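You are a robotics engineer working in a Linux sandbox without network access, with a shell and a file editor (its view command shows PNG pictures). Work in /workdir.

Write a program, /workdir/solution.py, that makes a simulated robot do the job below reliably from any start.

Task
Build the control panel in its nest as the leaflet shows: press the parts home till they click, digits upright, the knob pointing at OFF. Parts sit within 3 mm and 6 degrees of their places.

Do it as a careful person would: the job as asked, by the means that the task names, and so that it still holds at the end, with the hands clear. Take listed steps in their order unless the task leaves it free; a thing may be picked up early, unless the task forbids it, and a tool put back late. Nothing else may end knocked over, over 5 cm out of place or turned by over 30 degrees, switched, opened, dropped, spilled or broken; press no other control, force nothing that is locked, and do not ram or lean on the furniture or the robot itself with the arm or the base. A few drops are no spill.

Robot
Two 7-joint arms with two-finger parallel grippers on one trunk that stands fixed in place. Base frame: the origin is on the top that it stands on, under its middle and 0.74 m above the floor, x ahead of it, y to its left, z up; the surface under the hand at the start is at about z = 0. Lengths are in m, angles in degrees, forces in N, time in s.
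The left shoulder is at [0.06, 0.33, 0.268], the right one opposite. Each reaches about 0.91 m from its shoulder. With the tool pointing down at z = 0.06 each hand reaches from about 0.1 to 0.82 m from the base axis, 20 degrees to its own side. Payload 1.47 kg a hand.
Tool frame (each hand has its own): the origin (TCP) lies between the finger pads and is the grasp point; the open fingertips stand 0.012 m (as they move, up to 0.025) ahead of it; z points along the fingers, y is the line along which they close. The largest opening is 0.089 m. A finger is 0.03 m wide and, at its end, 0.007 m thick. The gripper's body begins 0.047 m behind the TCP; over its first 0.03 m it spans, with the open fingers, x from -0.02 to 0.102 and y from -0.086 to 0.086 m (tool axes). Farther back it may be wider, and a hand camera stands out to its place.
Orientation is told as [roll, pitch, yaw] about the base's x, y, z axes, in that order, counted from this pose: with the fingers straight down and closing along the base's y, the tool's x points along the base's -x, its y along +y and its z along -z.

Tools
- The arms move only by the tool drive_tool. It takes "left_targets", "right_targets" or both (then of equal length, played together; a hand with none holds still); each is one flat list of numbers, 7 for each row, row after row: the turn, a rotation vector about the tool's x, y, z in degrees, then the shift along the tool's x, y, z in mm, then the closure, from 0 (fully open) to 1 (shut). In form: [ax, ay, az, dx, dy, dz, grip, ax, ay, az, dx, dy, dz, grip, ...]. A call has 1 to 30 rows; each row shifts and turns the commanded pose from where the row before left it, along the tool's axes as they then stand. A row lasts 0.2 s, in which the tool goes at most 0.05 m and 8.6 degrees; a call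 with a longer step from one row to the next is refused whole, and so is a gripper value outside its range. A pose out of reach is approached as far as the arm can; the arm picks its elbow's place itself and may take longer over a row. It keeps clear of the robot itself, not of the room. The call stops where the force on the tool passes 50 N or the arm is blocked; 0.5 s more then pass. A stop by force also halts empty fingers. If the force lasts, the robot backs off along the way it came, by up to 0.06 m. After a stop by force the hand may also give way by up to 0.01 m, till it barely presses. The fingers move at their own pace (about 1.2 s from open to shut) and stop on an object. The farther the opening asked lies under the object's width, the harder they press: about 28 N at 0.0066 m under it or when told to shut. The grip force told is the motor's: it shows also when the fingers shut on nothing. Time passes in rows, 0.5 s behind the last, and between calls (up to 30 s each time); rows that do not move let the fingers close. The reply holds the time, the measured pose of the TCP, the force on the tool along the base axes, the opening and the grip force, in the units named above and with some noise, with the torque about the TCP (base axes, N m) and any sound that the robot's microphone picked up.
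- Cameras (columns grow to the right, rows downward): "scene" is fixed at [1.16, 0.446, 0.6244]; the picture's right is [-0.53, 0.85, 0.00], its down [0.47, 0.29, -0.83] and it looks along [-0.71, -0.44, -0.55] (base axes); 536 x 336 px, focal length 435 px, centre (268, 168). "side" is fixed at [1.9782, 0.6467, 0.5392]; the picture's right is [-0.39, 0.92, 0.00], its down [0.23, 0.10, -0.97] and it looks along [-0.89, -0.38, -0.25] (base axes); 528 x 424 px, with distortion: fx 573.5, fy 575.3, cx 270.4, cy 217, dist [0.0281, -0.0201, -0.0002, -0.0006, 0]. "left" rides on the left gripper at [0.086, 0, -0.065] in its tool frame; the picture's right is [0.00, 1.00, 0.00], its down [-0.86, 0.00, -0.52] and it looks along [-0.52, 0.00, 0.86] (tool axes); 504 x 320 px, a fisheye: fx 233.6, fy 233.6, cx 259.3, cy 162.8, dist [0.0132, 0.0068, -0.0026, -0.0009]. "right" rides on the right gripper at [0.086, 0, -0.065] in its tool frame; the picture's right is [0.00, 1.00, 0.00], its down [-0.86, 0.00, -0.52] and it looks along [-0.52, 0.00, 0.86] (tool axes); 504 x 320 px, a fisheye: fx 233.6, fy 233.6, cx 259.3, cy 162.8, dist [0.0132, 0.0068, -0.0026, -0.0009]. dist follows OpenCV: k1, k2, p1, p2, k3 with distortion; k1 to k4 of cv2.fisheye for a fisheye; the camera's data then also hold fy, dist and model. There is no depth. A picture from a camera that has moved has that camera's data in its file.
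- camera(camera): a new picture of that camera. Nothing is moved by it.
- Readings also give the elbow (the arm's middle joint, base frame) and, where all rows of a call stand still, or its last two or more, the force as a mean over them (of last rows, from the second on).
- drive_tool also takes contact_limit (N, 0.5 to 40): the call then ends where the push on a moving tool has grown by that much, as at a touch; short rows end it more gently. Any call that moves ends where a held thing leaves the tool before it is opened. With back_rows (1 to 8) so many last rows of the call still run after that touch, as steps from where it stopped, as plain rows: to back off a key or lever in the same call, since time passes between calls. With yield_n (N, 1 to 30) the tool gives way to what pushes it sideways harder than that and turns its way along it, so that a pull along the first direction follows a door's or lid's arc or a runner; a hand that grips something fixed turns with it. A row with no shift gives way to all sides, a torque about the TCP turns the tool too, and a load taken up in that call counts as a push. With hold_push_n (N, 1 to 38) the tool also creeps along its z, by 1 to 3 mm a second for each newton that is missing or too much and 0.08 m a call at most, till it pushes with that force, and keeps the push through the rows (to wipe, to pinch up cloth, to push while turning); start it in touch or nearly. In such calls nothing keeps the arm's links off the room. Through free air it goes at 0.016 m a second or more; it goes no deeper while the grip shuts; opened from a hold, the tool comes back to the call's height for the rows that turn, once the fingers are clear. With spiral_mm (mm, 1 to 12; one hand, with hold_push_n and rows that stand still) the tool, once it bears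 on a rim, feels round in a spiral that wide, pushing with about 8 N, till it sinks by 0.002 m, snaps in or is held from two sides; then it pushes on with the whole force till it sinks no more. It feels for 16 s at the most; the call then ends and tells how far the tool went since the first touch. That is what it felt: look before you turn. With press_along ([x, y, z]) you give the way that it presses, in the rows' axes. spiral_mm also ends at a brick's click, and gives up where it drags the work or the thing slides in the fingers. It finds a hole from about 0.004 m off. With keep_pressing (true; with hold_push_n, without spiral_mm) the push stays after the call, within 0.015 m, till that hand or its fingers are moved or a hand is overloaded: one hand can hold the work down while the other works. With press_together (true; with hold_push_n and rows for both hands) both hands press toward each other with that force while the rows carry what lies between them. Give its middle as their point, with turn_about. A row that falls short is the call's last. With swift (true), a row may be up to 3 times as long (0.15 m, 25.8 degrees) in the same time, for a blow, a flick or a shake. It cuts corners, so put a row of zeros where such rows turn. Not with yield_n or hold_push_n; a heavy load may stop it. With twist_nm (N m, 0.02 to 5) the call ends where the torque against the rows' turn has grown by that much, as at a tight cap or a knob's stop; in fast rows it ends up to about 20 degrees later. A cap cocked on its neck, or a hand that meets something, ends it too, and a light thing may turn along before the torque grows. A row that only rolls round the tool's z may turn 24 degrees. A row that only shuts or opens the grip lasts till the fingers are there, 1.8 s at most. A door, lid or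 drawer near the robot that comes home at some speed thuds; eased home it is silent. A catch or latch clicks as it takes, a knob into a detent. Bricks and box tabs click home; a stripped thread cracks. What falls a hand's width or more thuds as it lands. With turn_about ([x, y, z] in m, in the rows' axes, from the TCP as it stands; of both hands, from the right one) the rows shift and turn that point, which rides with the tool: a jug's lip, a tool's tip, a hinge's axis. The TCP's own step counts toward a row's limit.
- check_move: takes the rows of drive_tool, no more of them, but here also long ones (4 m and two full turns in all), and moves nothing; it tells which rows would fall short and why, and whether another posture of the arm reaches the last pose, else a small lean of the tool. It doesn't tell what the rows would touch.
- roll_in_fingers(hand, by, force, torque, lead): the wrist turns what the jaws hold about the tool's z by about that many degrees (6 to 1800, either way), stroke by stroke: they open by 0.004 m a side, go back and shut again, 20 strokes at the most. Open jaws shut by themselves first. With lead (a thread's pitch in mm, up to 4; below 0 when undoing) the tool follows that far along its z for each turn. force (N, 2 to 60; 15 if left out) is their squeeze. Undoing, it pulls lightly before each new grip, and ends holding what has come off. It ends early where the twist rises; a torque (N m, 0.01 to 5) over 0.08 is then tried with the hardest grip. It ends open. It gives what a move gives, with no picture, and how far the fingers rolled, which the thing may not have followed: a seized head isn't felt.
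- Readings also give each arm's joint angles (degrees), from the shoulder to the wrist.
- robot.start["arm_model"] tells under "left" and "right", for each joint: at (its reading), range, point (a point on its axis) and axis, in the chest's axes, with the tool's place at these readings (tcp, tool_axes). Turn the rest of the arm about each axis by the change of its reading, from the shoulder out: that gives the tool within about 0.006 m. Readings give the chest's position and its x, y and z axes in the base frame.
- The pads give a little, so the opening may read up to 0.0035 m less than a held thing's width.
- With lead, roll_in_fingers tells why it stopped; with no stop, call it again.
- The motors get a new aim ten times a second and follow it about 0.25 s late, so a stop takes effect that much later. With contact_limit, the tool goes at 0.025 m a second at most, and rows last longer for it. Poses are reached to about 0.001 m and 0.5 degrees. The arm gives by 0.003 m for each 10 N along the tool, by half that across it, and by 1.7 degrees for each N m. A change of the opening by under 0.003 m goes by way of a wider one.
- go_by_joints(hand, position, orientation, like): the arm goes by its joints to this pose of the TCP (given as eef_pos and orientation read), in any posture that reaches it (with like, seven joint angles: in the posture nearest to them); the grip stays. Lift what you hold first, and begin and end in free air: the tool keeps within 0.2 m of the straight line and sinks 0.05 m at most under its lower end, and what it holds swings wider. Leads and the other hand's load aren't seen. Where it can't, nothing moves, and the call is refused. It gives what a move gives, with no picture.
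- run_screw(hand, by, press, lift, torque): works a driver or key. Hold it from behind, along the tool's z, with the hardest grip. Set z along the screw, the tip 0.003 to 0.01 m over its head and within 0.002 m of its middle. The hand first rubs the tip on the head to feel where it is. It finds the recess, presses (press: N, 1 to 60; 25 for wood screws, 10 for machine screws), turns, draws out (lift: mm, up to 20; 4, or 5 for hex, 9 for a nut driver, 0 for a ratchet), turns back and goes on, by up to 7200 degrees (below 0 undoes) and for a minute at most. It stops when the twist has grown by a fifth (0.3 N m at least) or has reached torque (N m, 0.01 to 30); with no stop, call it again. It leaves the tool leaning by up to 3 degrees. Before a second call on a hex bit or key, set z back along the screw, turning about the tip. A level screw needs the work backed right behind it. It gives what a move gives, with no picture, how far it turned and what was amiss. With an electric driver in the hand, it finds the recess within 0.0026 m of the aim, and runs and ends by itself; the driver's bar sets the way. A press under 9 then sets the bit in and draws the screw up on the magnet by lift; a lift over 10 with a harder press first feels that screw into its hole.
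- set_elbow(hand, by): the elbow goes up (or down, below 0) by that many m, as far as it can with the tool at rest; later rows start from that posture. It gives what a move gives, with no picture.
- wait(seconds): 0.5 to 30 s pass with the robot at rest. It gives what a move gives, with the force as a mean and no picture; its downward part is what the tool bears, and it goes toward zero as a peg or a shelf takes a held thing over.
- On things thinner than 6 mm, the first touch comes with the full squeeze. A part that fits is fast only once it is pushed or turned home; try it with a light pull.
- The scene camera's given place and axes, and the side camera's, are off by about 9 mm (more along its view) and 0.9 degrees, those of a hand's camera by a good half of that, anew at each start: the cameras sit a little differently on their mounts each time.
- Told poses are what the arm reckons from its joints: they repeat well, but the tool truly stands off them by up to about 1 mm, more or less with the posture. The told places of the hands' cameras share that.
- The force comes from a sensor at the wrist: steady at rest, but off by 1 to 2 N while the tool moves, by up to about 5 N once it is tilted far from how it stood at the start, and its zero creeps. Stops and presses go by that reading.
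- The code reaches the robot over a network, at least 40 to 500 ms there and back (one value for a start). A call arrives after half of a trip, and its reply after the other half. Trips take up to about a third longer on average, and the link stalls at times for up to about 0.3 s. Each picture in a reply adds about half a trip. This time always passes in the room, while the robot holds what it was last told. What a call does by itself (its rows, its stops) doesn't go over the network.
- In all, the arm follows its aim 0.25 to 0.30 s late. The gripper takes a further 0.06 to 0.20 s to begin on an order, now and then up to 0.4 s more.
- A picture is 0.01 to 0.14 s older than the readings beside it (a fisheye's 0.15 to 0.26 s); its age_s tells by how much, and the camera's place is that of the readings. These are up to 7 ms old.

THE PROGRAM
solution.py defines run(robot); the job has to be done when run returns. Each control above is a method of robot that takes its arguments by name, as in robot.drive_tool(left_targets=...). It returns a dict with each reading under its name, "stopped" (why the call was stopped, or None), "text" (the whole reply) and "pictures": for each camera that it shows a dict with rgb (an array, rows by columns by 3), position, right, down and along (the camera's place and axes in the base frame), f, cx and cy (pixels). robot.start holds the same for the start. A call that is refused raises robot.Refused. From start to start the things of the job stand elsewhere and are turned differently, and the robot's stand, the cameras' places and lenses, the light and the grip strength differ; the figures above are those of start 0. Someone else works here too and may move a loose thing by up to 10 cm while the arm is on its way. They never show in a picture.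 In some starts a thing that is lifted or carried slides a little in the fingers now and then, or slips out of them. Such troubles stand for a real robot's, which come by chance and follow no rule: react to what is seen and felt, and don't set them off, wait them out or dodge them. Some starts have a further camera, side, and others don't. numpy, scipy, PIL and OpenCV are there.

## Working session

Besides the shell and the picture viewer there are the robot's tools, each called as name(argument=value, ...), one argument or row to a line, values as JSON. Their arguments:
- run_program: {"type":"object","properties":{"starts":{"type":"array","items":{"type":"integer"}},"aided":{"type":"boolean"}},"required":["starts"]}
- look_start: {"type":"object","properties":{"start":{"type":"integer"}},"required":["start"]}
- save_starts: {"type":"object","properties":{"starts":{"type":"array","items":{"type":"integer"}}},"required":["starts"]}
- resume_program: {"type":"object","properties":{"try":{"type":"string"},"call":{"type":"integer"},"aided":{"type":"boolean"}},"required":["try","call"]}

Start 0 reads:
time: 0.0
left_eef_pos: [0.3557, 0.1644, 0.3268]
left_orientation: [-0.1, 0.1, 0.1]
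left_wrist_force: [0.0, 0.0, 0.0]
left_wrist_torque: [0.0, 0.0, 0.0]
left_width: 0.0888
left_gripper_force: 0.1
left_joint angles: [61.7, -30.7, -24.6, 126.2, -12.3, 82.3, -138.0]
left_elbow: [0.0281, 0.4361, 0.5439]
right_eef_pos: [0.4166, -0.2017, 0.3157]
right_orientation: [0.0, -0.1, 0.0]
right_wrist_force: [0.0, 0.0, 0.0]
right_wrist_torque: [0.0, 0.0, 0.0]
right_width: 0.0888
right_gripper_force: 0.1
right_joint angles: [80.5, -32.0, -47.0, 121.0, -23.0, 82.6, -138.6]
right_elbow: [0.0767, -0.4589, 0.536]
chest position: [0.0001, 0.0002, 0.2679]
chest axes: [[1.0, -0.0002, 0.0], [0.0002, 1.0, 0.0], [0.0, 0.0, 1.0]]
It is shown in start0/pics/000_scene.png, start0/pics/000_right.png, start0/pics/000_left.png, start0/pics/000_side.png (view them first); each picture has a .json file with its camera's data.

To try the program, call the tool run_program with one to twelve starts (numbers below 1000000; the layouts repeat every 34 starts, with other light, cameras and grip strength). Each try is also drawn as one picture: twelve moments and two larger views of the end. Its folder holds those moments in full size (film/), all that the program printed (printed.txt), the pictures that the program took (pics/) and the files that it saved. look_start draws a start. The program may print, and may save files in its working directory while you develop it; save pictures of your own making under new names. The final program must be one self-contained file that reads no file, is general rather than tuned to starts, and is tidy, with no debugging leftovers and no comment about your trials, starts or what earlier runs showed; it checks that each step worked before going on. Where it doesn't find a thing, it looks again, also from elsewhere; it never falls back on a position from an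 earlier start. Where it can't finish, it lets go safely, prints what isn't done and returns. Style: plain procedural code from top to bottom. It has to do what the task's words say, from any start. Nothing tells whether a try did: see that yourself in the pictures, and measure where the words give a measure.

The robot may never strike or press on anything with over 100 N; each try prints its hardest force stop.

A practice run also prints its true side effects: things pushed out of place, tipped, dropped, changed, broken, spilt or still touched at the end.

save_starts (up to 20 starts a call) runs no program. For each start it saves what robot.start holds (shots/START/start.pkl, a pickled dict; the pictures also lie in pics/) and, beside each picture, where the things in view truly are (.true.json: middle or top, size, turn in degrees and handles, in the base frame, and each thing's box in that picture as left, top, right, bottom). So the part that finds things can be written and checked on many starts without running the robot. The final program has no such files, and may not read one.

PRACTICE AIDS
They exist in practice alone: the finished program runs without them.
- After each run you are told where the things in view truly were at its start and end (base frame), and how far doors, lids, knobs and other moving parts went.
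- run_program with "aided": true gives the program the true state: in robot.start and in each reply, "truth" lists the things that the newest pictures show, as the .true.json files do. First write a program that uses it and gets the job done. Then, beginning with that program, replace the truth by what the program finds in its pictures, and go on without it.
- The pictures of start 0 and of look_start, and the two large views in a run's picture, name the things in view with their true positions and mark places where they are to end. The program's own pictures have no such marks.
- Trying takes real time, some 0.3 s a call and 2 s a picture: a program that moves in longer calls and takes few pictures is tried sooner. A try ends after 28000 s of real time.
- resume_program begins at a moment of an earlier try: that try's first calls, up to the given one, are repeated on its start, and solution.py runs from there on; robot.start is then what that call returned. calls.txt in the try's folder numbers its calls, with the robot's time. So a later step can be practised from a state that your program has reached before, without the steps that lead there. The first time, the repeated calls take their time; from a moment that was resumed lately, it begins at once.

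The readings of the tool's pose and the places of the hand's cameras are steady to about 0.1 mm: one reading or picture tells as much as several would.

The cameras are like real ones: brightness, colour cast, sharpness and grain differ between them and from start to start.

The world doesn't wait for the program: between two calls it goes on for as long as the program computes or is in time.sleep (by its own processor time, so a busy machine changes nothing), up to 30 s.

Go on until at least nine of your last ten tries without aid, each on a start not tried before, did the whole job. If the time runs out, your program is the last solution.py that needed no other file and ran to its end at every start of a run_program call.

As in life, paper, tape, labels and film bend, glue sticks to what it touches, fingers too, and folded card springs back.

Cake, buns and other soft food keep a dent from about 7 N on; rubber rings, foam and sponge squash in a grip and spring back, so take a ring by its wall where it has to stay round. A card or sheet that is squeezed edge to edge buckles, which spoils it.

```bash
cd /workdir; ls -laR . | head -50; for f in start0/pics/*.json; do echo $f; cat $f; echo; done; nproc; free -g; python3 -c "import cv2, scipy, numpy; print(cv2.__version__, scipy.__version__, numpy.__version__)"
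```

```text
.:
total 16
drwxr-xr-x  4 agent agent 4096 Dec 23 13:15 .
drwxr-xr-x 22 root  root  4096 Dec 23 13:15 ..
drwxr-xr-x  2 agent agent 4096 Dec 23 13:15 pics
drwxr-xr-x  3 agent agent 4096 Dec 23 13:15 start0

./pics:
total 8
drwxr-xr-x 2 agent agent 4096 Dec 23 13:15 .
drwxr-xr-x 4 agent agent 4096 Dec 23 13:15 ..

./start0:
total 12
drwxr-xr-x 3 agent agent 4096 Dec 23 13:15 .
drwxr-xr-x 4 agent agent 4096 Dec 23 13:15 ..
drwxr-xr-x 2 agent agent 4096 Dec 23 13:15 pics

./start0/pics:
total 1112
drwxr-xr-x 2 agent agent   4096 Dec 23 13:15 .
drwxr-xr-x 3 agent agent   4096 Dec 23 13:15 ..
-rw-r--r-- 1 agent agent    272 Jan  1  1970 000_left.json
-rw-r--r-- 1 agent agent 259078 Jan  1  1970 000_left.png
-rw-r--r-- 1 agent agent    274 Jan  1  1970 000_right.json
-rw-r--r-- 1 agent agent 246721 Jan  1  1970 000_right.png
-rw-r--r-- 1 agent agent    193 Jan  1  1970 000_scene.json
-rw-r--r-- 1 agent agent 300508 Jan  1  1970 000_scene.png
-rw-r--r-- 1 agent agent    278 Jan  1  1970 000_side.json
-rw-r--r-- 1 agent agent 295793 Jan  1  1970 000_side.png
start0/pics/000_left.json
{"position": [0.2689, 0.1647, 0.3914], "right": [-0.0037, 1.0, -0.0009], "down": [0.8563, 0.0036, 0.5164], "along": [0.5164, 0.0012, -0.8563], "f": 233.6, "cx": 259.3, "cy": 162.8, "fy": 233.6, "dist": [0.0132, 0.0068, -0.0026, -0.0009], "model": "fisheye", "age_s": 0.23}
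start0/pics/000_right.json
{"position": [0.3301, -0.2027, 0.3797], "right": [-0.0013, 1.0, -0.0004], "down": [0.8553, 0.0014, 0.5182], "along": [0.5182, 0.0004, -0.8553], "f": 233.6, "cx": 259.3, "cy": 162.8, "fy": 233.6, "dist": [0.0132, 0.0068, -0.0026, -0.0009], "model": "fisheye", "age_s": 0.194}
start0/pics/000_scene.json
{"position": [1.16, 0.446, 0.6244], "right": [-0.531, 0.8474, 0.0], "down": [0.4669, 0.2926, -0.8345], "along": [-0.7071, -0.4431, -0.551], "f": 435.2, "cx": 268.0, "cy": 168.0, "age_s": 0.024}
start0/pics/000_side.json
{"position": [1.9782, 0.6467, 0.5392], "right": [-0.3925, 0.9197, 0.0], "down": [0.2259, 0.0964, -0.9694], "along": [-0.8916, -0.3805, -0.2456], "f": 573.5, "cx": 270.4, "cy": 217.0, "fy": 575.3, "dist": [0.0281, -0.0201, -0.0002, -0.0006, 0], "model": "radial", "age_s": 0.019}
2
               total        used        free      shared  buff/cache   available
Mem:               3           0           3           0           0           3
Swap:              0           0           0
4.12.0 1.16.1 2.3.5
```

View /workdir/start0/pics/000_scene.png

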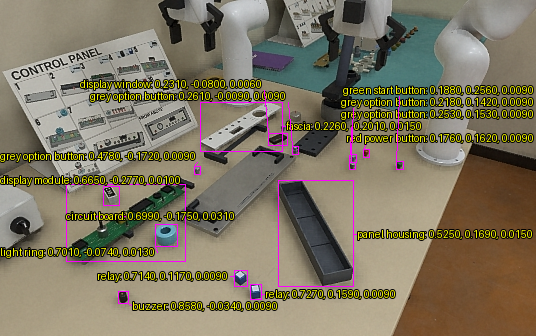

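View /workdir/start0/pics/000_right.png

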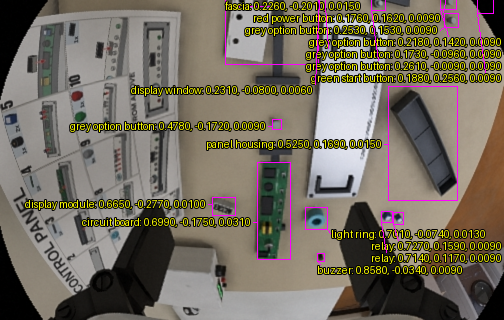

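View /workdir/start0/pics/000_left.png

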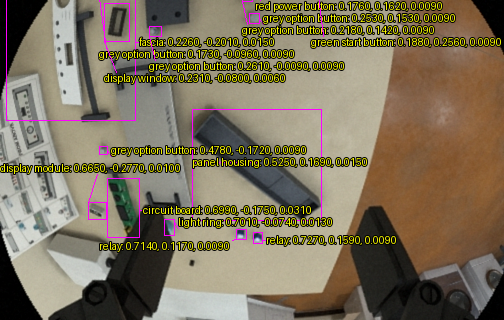

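View /workdir/start0/pics/000_side.png

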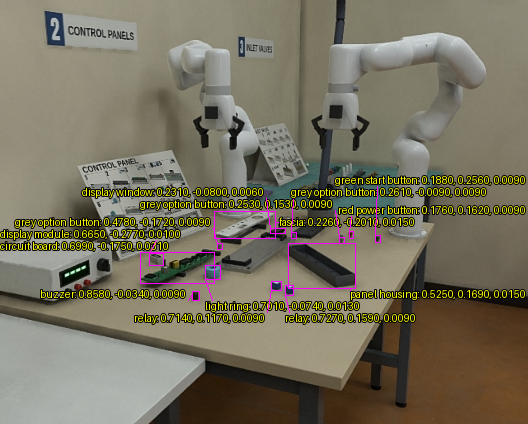

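save_starts(
  starts=[0,1,2,3,4,5,6,7,8,9,10,11,12,13,14,15,16],
)

```text
shots/0: start.pkl, pics/000_scene.true.json, pics/000_right.true.json, pics/000_left.true.json, pics/000_side.true.json
shots/1: start.pkl, pics/000_scene.true.json, pics/000_right.true.json, pics/000_left.true.json, pics/000_side.true.json
shots/2: start.pkl, pics/000_scene.true.json, pics/000_right.true.json, pics/000_left.true.json, pics/000_side.true.json
shots/3: start.pkl, pics/000_scene.true.json, pics/000_right.true.json, pics/000_left.true.json, pics/000_side.true.json
shots/4: start.pkl, pics/000_scene.true.json, pics/000_right.true.json, pics/000_left.true.json, pics/000_side.true.json
shots/5: start.pkl, pics/000_scene.true.json, pics/000_right.true.json, pics/000_left.true.json, pics/000_side.true.json
shots/6: start.pkl, pics/000_scene.true.json, pics/000_right.true.json, pics/000_left.true.json, pics/000_side.true.json
shots/7: start.pkl, pics/000_scene.true.json, pics/000_right.true.json, pics/000_left.true.json, pics/000_side.true.json
shots/8: start.pkl, pics/000_scene.true.json, pics/000_right.true.json, pics/000_left.true.json, pics/000_side.true.json
shots/9: start.pkl, pics/000_scene.true.json, pics/000_right.true.json, pics/000_left.true.json, pics/000_side.true.json
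shots/10: start.pkl, pics/000_scene.true.json, pics/000_right.true.json, pics/000_left.true.json, pics/000_side.true.json
shots/11: start.pkl, pics/000_scene.true.json, pics/000_right.true.json, pics/000_left.true.json, pics/000_side.true.json
shots/12: start.pkl, pics/000_scene.true.json, pics/000_right.true.json, pics/000_left.true.json, pics/000_side.true.json
shots/13: start.pkl, pics/000_scene.true.json, pics/000_right.true.json, pics/000_left.true.json, pics/000_side.true.json
shots/14: start.pkl, pics/000_scene.true.json, pics/000_right.true.json, pics/000_left.true.json, pics/000_side.true.json
shots/15: start.pkl, pics/000_scene.true.json, pics/000_right.true.json, pics/000_left.true.json, pics/000_side.true.json
shots/16: start.pkl, pics/000_scene.true.json, pics/000_right.true.json, pics/000_left.true.json, pics/000_side.true.json
```

save_starts(
  starts=[17,18,19,20,21,22,23,24,25,26,27,28,29,30,31,32,33],
)

```text
shots/17: start.pkl, pics/000_scene.true.json, pics/000_right.true.json, pics/000_left.true.json, pics/000_side.true.json
shots/18: start.pkl, pics/000_scene.true.json, pics/000_right.true.json, pics/000_left.true.json, pics/000_side.true.json
shots/19: start.pkl, pics/000_scene.true.json, pics/000_right.true.json, pics/000_left.true.json, pics/000_side.true.json
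shots/20: start.pkl, pics/000_scene.true.json, pics/000_right.true.json, pics/000_left.true.json, pics/000_side.true.json
shots/21: start.pkl, pics/000_scene.true.json, pics/000_right.true.json, pics/000_left.true.json, pics/000_side.true.json
shots/22: start.pkl, pics/000_scene.true.json, pics/000_right.true.json, pics/000_left.true.json, pics/000_side.true.json
shots/23: start.pkl, pics/000_scene.true.json, pics/000_right.true.json, pics/000_left.true.json, pics/000_side.true.json
shots/24: start.pkl, pics/000_scene.true.json, pics/000_right.true.json, pics/000_left.true.json, pics/000_side.true.json
shots/25: start.pkl, pics/000_scene.true.json, pics/000_right.true.json, pics/000_left.true.json, pics/000_side.true.json
shots/26: start.pkl, pics/000_scene.true.json, pics/000_right.true.json, pics/000_left.true.json, pics/000_side.true.json
shots/27: start.pkl, pics/000_scene.true.json, pics/000_right.true.json, pics/000_left.true.json, pics/000_side.true.json
shots/28: start.pkl, pics/000_scene.true.json, pics/000_right.true.json, pics/000_left.true.json, pics/000_side.true.json
shots/29: start.pkl, pics/000_scene.true.json, pics/000_right.true.json, pics/000_left.true.json, pics/000_side.true.json
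shots/30: start.pkl, pics/000_scene.true.json, pics/000_right.true.json, pics/000_left.true.json, pics/000_side.true.json
shots/31: start.pkl, pics/000_scene.true.json, pics/000_right.true.json, pics/000_left.true.json, pics/000_side.true.json
shots/32: start.pkl, pics/000_scene.true.json, pics/000_right.true.json, pics/000_left.true.json, pics/000_side.true.json
shots/33: start.pkl, pics/000_scene.true.json, pics/000_right.true.json, pics/000_left.true.json, pics/000_side.true.json
```

```bash
cd /workdir; ls -R shots/0; cat shots/0/pics/000_scene.true.json; python3 -c "
import pickle
d=pickle.load(open('shots/0/start.pkl','rb'))
for k,v in d.items():
    if k=='pictures':
        for c,p in v.items(): print(c,{a:(b if a!='rgb' else b.shape) for a,b in p.items()})
    else: print(k,v)
"
```

```text
shots/0:
pics
start.pkl

shots/0/pics:
000_left.json
000_left.png
000_left.true.json
000_right.json
000_right.png
000_right.true.json
000_scene.json
000_scene.png
000_scene.true.json
000_side.json
000_side.png
000_side.true.json
{"time_s": 0.0, "things": [{"name": "panel housing", "centre": [0.525, 0.169, 0.015], "size": [0.29, 0.058, 0.03], "yaw": 46.0, "tilt": 0, "foot_top_z": [0.0, 0.03], "box": [278, 180, 353, 286]}, {"name": "circuit board", "centre": [0.699, -0.175, 0.031], "size": [0.283, 0.051, 0.041], "yaw": 177.0, "tilt": 3, "foot_top_z": [0.004, 0.058], "box": [66, 184, 185, 261]}, {"name": "light ring", "centre": [0.701, -0.074, 0.013], "size": [0.042, 0.042, 0.026], "yaw": -120.0, "tilt": 0, "foot_top_z": [0.0, 0.026], "box": [155, 224, 177, 246]}, {"name": "relay", "centre": [0.727, 0.159, 0.009], "size": [0.016, 0.018, 0.017], "yaw": -49.0, "tilt": 0, "foot_top_z": [0.0, 0.017], "box": [250, 284, 261, 299]}, {"name": "relay", "centre": [0.714, 0.117, 0.009],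 "size": [0.016, 0.018, 0.017], "yaw": -13.0, "tilt": 0, "foot_top_z": [0.0, 0.017], "box": [234, 270, 247, 286]}, {"name": "display module", "centre": [0.665, -0.277, 0.01], "size": [0.044, 0.02, 0.02], "yaw": 65.0, "tilt": 0, "foot_top_z": [0.0, 0.02], "box": [103, 186, 119, 205]}, {"name": "buzzer", "centre": [0.858, -0.034, 0.009], "size": [0.014, 0.014, 0.017], "yaw": 8.0, "tilt": 0, "foot_top_z": [0.0, 0.017], "box": [118, 291, 128, 303]}, {"name": "fascia", "centre": [0.226, -0.201, 0.015], "size": [0.29, 0.058, 0.012], "yaw": -9.0, "tilt": 4, "foot_top_z": [0.0, 0.03], "box": [200, 102, 282, 151]}, {"name": "red power button", "centre": [0.176, 0.162, 0.009], "size": [0.014, 0.014, 0.018], "yaw": 9.0, "tilt": 0, "foot_top_z": [0.0, 0.018], "box": [363, 149, 369, 157]}, {"name": "grey option button", "centre": [0.478, -0.172, 0.009], "size": [0.014, 0.014, 0.018], "yaw": 160.0, "tilt": 0, "foot_top_z": [0.0, 0.018], "box": [194, 166, 200, 174]}, {"name": "grey option button", "centre": [0.253, 0.153, 0.009], "size": [0.014, 0.014, 0.018], "yaw": -36.0, "tilt": 0, "foot_top_z": [0.0, 0.018], "box": [349, 162, 355, 169]}, {"name": "grey option button", "centre": [0.218, 0.142, 0.009], "size": [0.014, 0.014, 0.018], "yaw": 53.0, "tilt": 0, "foot_top_z": [0.0, 0.018], "box": [351, 154, 356, 162]}, {"name": "grey option button", "centre": [0.173, -0.096, 0.009], "size": [0.014, 0.014, 0.018], "yaw": 173.0, "tilt": 0, "foot_top_z": [0.0, 0.018]}, {"name": "grey option button", "centre": [0.261, -0.009, 0.009], "size": [0.014, 0.014, 0.018], "yaw": 101.0, "tilt": 180, "foot_top_z": [0.0, 0.018], "box": [292, 146, 298, 154]}, {"name": "green start button", "centre": [0.188, 0.256, 0.009], "size": [0.015, 0.015, 0.018], "yaw": -148.0, "tilt": 0, "foot_top_z": [0.0, 0.018],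 "box": [396, 161, 403, 169]}, {"name": "display window", "centre": [0.231, -0.08, 0.006], "size": [0.05, 0.026, 0.011], "yaw": 161.0, "tilt": 0, "foot_top_z": [0.0, 0.011], "box": [268, 133, 287, 145]}]}stopped None
text time: 0.0
left_eef_pos: [0.3557, 0.1644, 0.3268]
left_orientation: [-0.1, 0.1, 0.1]
left_wrist_force: [0.0, 0.0, 0.0]
left_wrist_torque: [0.0, 0.0, 0.0]
left_width: 0.0888
left_gripper_force: 0.1
left_joint angles: [61.7, -30.7, -24.6, 126.2, -12.3, 82.3, -138.0]
left_elbow: [0.0281, 0.4361, 0.5439]
right_eef_pos: [0.4166, -0.2017, 0.3157]
right_orientation: [0.0, -0.1, 0.0]
right_wrist_force: [0.0, 0.0, 0.0]
right_wrist_torque: [0.0, 0.0, 0.0]
right_width: 0.0888
right_gripper_force: 0.1
right_joint angles: [80.5, -32.0, -47.0, 121.0, -23.0, 82.6, -138.6]
right_elbow: [0.0767, -0.4589, 0.536]
chest position: [0.0001, 0.0002, 0.2679]
chest axes: [[1.0, -0.0002, 0.0], [0.0002, 1.0, 0.0], [0.0, 0.0, 1.0]]
time 0.0
left_eef_pos [0.3557, 0.1644, 0.3268]
left_orientation [-0.1, 0.1, 0.1]
left_wrist_force [0.0, 0.0, 0.0]
left_wrist_torque [0.0, 0.0, 0.0]
left_width 0.0888
left_gripper_force 0.1
left_joint angles [61.7, -30.7, -24.6, 126.2, -12.3, 82.3, -138.0]
left_elbow [0.0281, 0.4361, 0.5439]
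right_eef_pos [0.4166, -0.2017, 0.3157]
right_orientation [0.0, -0.1, 0.0]
right_wrist_force [0.0, 0.0, 0.0]
right_wrist_torque [0.0, 0.0, 0.0]
right_width 0.0888
right_gripper_force 0.1
right_joint angles [80.5, -32.0, -47.0, 121.0, -23.0, 82.6, -138.6]
right_elbow [0.0767, -0.4589, 0.536]
chest position [0.0001, 0.0002, 0.2679]
chest axes [[1.0, -0.0002, 0.0], [0.0002, 1.0, 0.0], [0.0, 0.0, 1.0]]
scene {'position': array([1.16  , 0.446 , 0.6244]), 'right': array([-0.531 ,  0.8474,  0.    ]), 'down': array([ 0.4669,  0.2926, -0.8345]), 'along': array([-0.7071, -0.4431, -0.551 ]), 'f': 435.2, 'cx': 268.0, 'cy': 168.0, 'age_s': 0.024, 'rgb': (336, 536, 3)}
right {'position': array([ 0.3301, -0.2027,  0.3797]), 'right': array([-1.3e-03,  1.0e+00, -4.0e-04]), 'down': array([0.8553, 0.0014, 0.5182]), 'along': array([ 5.182e-01,  4.000e-04, -8.553e-01]), 'f': 233.6, 'cx': 259.3, 'cy': 162.8, 'fy': 233.6, 'dist': array([ 0.0132,  0.0068, -0.0026, -0.0009]), 'model': 'fisheye', 'age_s': 0.194, 'rgb': (320, 504, 3)}
left {'position': array([0.2689, 0.1647, 0.3914]), 'right': array([-3.7e-03,  1.0e+00, -9.0e-04]), 'down': array([0.8563, 0.0036, 0.5164]), 'along': array([ 0.5164,  0.0012, -0.8563]), 'f': 233.6, 'cx': 259.3, 'cy': 162.8, 'fy': 233.6, 'dist': array([ 0.0132,  0.0068, -0.0026, -0.0009]), 'model': 'fisheye', 'age_s': 0.23, 'rgb': (320, 504, 3)}
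side {'position': array([1.9782, 0.6467, 0.5392]), 'right': array([-0.3925,  0.9197,  0.    ]), 'down': array([ 0.2259,  0.0964, -0.9694]), 'along': array([-0.8916, -0.3805, -0.2456]), 'f': 573.5, 'cx': 270.4, 'cy': 217.0, 'fy': 575.3, 'dist': array([ 0.0281, -0.0201, -0.0002, -0.0006,  0.    ]), 'model': 'radial', 'age_s': 0.019, 'rgb': (424, 528, 3)}
arm_model {'left': {'at': [61.68, -30.72, -24.64, 126.24, -12.33, 82.33, -138.05], 'range': [[-175.0, 175.0], [-116.0, 118.0], [-175.0, 175.0], [-3.0, 181.0], [-175.0, 175.0], [-95.0, 178.0], [-175.0, 175.0]], 'point': [[0.06, 0.33, 0.0], [0.06, 0.33, 0.0], [-0.011, 0.4618, 0.2519], [0.0277, 0.436, 0.2763], [0.2992, 0.2153, 0.3055], [0.2992, 0.2153, 0.3055], [0.3557, 0.1645, 0.2085]], 'axis': [[0.0, 0.0, -1.0], [0.8803, 0.4744, 0.0], [0.2424, -0.4498, -0.8596], [0.6301, 0.7467, -0.213], [-0.7383, 0.6611, 0.1337], [0.667, 0.7451, -0.0015], [0.0012, 0.0009, 1.0]], 'slides': [False, False, False, False, False, False, False], 'tcp': [0.3555, 0.1644, 0.0587], 'tool_axes': [[-1.0, -0.002, 0.0012], [-0.002, 1.0, -0.0009], [-0.0012, -0.0009, -1.0]]}, 'right': {'at': [80.52, -31.96, -46.99, 121.03, -23.03, 82.62, -138.63], 'range': [[-175.0, 175.0], [-116.0, 118.0], [-175.0, 175.0], [-3.0, 181.0], [-175.0, 175.0], [-95.0, 178.0], [-175.0, 175.0]], 'point': [[0.06, -0.33, 0.0], [0.06, -0.33, 0.0], [0.0344, -0.483, 0.2486], [0.0773, -0.4593, 0.2676], [0.3592, -0.2516, 0.2945], [0.3592, -0.2516, 0.2945], [0.4163, -0.2015, 0.1975]], 'axis': [[0.0, 0.0, 1.0], [-0.9863, 0.1648, 0.0], [-0.0872, -0.522, 0.8485], [-0.5706, 0.7243, 0.387], [0.7446, 0.6551, -0.128], [-0.6606, 0.7507, -0.0011], [0.0011, -0.0005, -1.0]], 'slides': [False, False, False, False, False, False, False], 'tcp': [0.4165, -0.2015, 0.0477], 'tool_axes': [[-1.0, 0.0004, -0.0011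], [0.0004, 1.0, -0.0005], [0.0011, -0.0005, -1.0]]}}
```

```bash
cd /workdir; mkdir -p tmp; python3 -c "
import pickle, cv2, numpy as np
d=pickle.load(open('shots/0/start.pkl','rb'))
for c,p in d['pictures'].items():
    cv2.imwrite(f'tmp/s0_{c}.png', cv2.resize(p['rgb'][:,:,::-1],None,fx=3,fy=3,interpolation=cv2.INTER_CUBIC))
"
```

```text
(no output)
```

View /workdir/tmp/s0_scene.png

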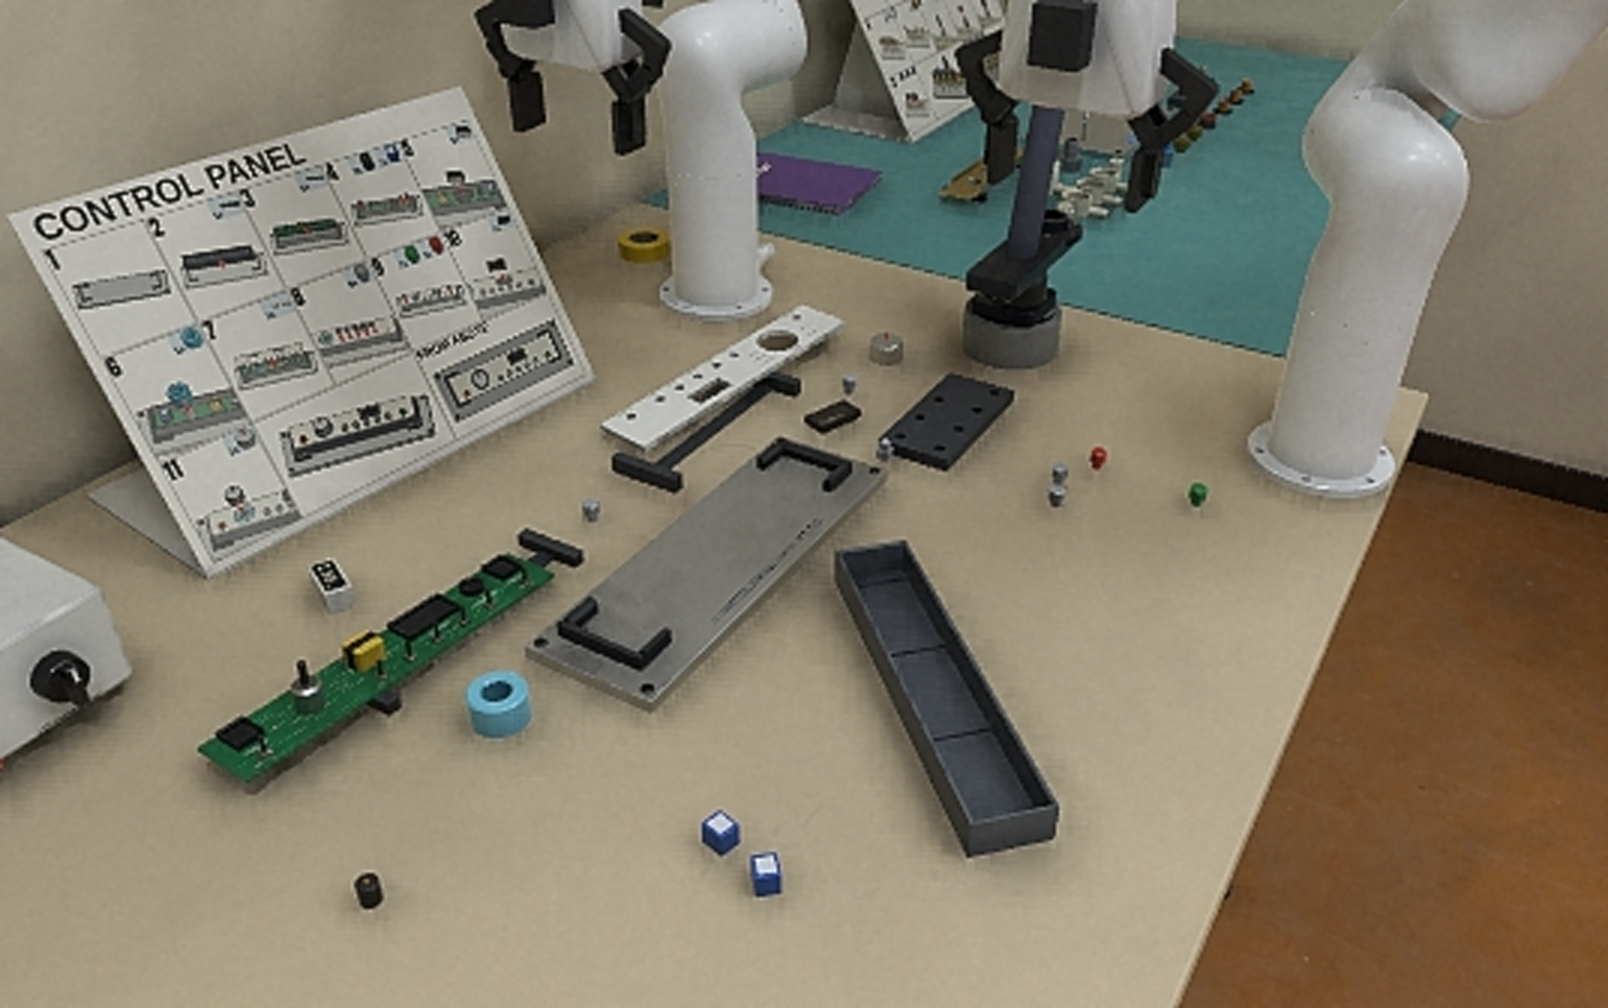

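View /workdir/tmp/s0_right.png

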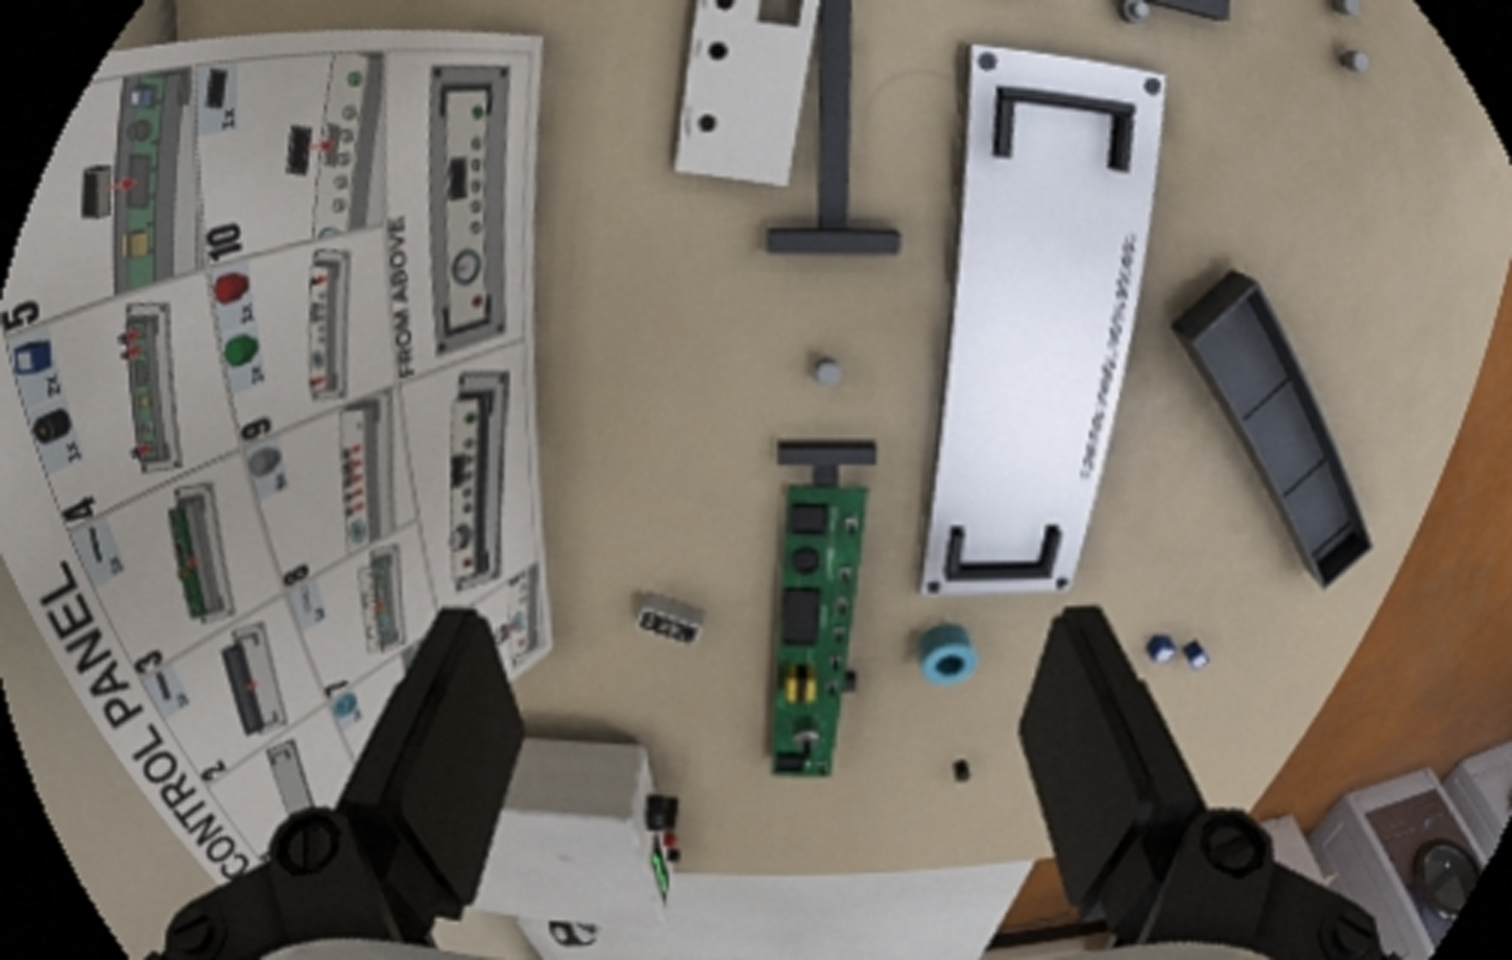

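```bash
cd /workdir; cat > tmp/mont.py <<'E'
import pickle, cv2, numpy as np, sys
for k in range(0,34,6):
    ims=[]
    for s in range(k,k+6):
        if s<34:
            d=pickle.load(open(f'shots/{s}/start.pkl','rb'))
            im=cv2.resize(d['pictures']['scene']['rgb'][:,:,::-1],None,fx=1.6,fy=1.6,interpolation=cv2.INTER_CUBIC)
            cv2.putText(im,str(s),(5,25),0,1,(0,0,255),2)
        else: im=ims[0]*0
        ims.append(im)
    cv2.imwrite(f'tmp/m{k}.jpg',np.vstack([np.hstack(ims[i:i+2]) for i in (0,2,4)]))
E
python3 tmp/mont.py
cat > tmp/truth.py <<'E'
import json,glob,collections
def things(s):
    out=[]
    for f in glob.glob(f'/workdir/shots/{s}/pics/*.true.json'):
        for t in json.load(open(f))['things']:
            if not any(o['name']==t['name'] and o.get('centre')==t.get('centre') for o in out): out.append(t)
    return out
if __name__=='__main__':
    by=collections.defaultdict(list)
    for s in range(34):
        for t in things(s): by[t['name']].append((s,t))
    for n,l in by.items():
        import numpy as np
        c=np.array([t['centre'] for s,t in l])
        print(n,len(l),set(tuple(t['size']) for s,t in l),'x',c[:,0].min(),c[:,0].max(),'y',c[:,1].min(),c[:,1].max(),'z',sorted(collections.Counter(c[:,2].tolist()).items()))
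        print('   tilt',sorted(collections.Counter(t['tilt'] for s,t in l).items()), set(k for s,t in l for k in t))
E
python3 tmp/truth.py
```

```text
panel housing 34 {(0.29, 0.058, 0.03)} x 0.119 0.743 y 0.03 0.261 z [(0.015, 34)]
   tilt [(0, 34)] {'name', 'tilt', 'centre', 'yaw', 'size', 'foot_top_z', 'box'}
circuit board 34 {(0.283, 0.051, 0.041)} x 0.379 0.817 y -0.27 0.369 z [(0.021, 1), (0.023, 1), (0.024, 2), (0.027, 2), (0.028, 4), (0.029, 2), (0.03, 1), (0.031, 5), (0.032, 2), (0.033, 13), (0.034, 1)]
   tilt [(0, 16), (1, 1), (2, 2), (3, 4), (4, 4), (8, 1), (11, 1), (13, 1), (15, 2), (17, 1), (24, 1)] {'name', 'tilt', 'centre', 'yaw', 'size', 'foot_top_z', 'box'}
light ring 34 {(0.042, 0.042, 0.026)} x 0.149 0.896 y -0.305 0.482 z [(0.013, 34)]
   tilt [(0, 34)] {'name', 'tilt', 'centre', 'yaw', 'size', 'foot_top_z', 'box'}
relay 68 {(0.016, 0.018, 0.017)} x 0.159 0.89 y -0.312 0.449 z [(0.009, 68)]
   tilt [(0, 68)] {'name', 'tilt', 'centre', 'yaw', 'size', 'foot_top_z', 'box'}
display module 34 {(0.044, 0.02, 0.02)} x 0.013 0.897 y -0.311 0.21 z [(0.01, 34)]
   tilt [(0, 34)] {'name', 'tilt', 'centre', 'yaw', 'size', 'foot_top_z', 'box'}
buzzer 34 {(0.014, 0.014, 0.017)} x 0.166 0.884 y -0.224 0.304 z [(0.009, 34)]
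   tilt [(0, 34)] {'name', 'tilt', 'centre', 'yaw', 'size', 'foot_top_z', 'box'}
fascia 34 {(0.29, 0.058, 0.012)} x 0.197 0.462 y -0.263 -0.069 z [(0.006, 3), (0.01, 1), (0.011, 3), (0.012, 5), (0.013, 3), (0.014, 1), (0.015, 5), (0.016, 13)]
   tilt [(0, 14), (3, 4), (4, 4), (5, 1), (8, 2), (10, 1), (11, 2), (12, 1), (13, 2), (14, 1), (15, 1), (16, 1)] {'name', 'tilt', 'centre', 'yaw', 'size', 'foot_top_z', 'box'}
red power button 33 {(0.014, 0.014, 0.018)} x 0.026 0.622 y -0.234 0.256 z [(0.007, 1), (0.009, 32)]
   tilt [(0, 31), (90, 1), (180, 1)] {'name', 'tilt', 'centre', 'yaw', 'size', 'foot_top_z', 'box'}
grey option button 170 {(0.014, 0.014, 0.018)} x -0.004 0.581 y -0.39 0.304 z [(0.007, 2), (0.009, 168)]
   tilt [(0, 166), (90, 2), (180, 2)] {'name', 'tilt', 'centre', 'yaw', 'size', 'foot_top_z', 'box'}
green start button 34 {(0.015, 0.015, 0.018)} x -0.015 0.543 y -0.258 0.26 z [(0.007, 1), (0.009, 33)]
   tilt [(0, 32), (90, 1), (180, 1)] {'name', 'tilt', 'centre', 'yaw', 'size', 'foot_top_z', 'box'}
display window 34 {(0.05, 0.026, 0.011)} x 0.064 0.625 y -0.276 0.306 z [(0.006, 34)]
   tilt [(0, 33), (2, 1)] {'name', 'tilt', 'centre', 'yaw', 'size', 'foot_top_z', 'box'}
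program knob 1 {(0.035, 0.035, 0.02)} x 0.148 0.148 y 0.213 0.213 z [(0.01, 1)]
   tilt [(0, 1)] {'name', 'tilt', 'centre', 'yaw', 'size', 'foot_top_z', 'box'}
```

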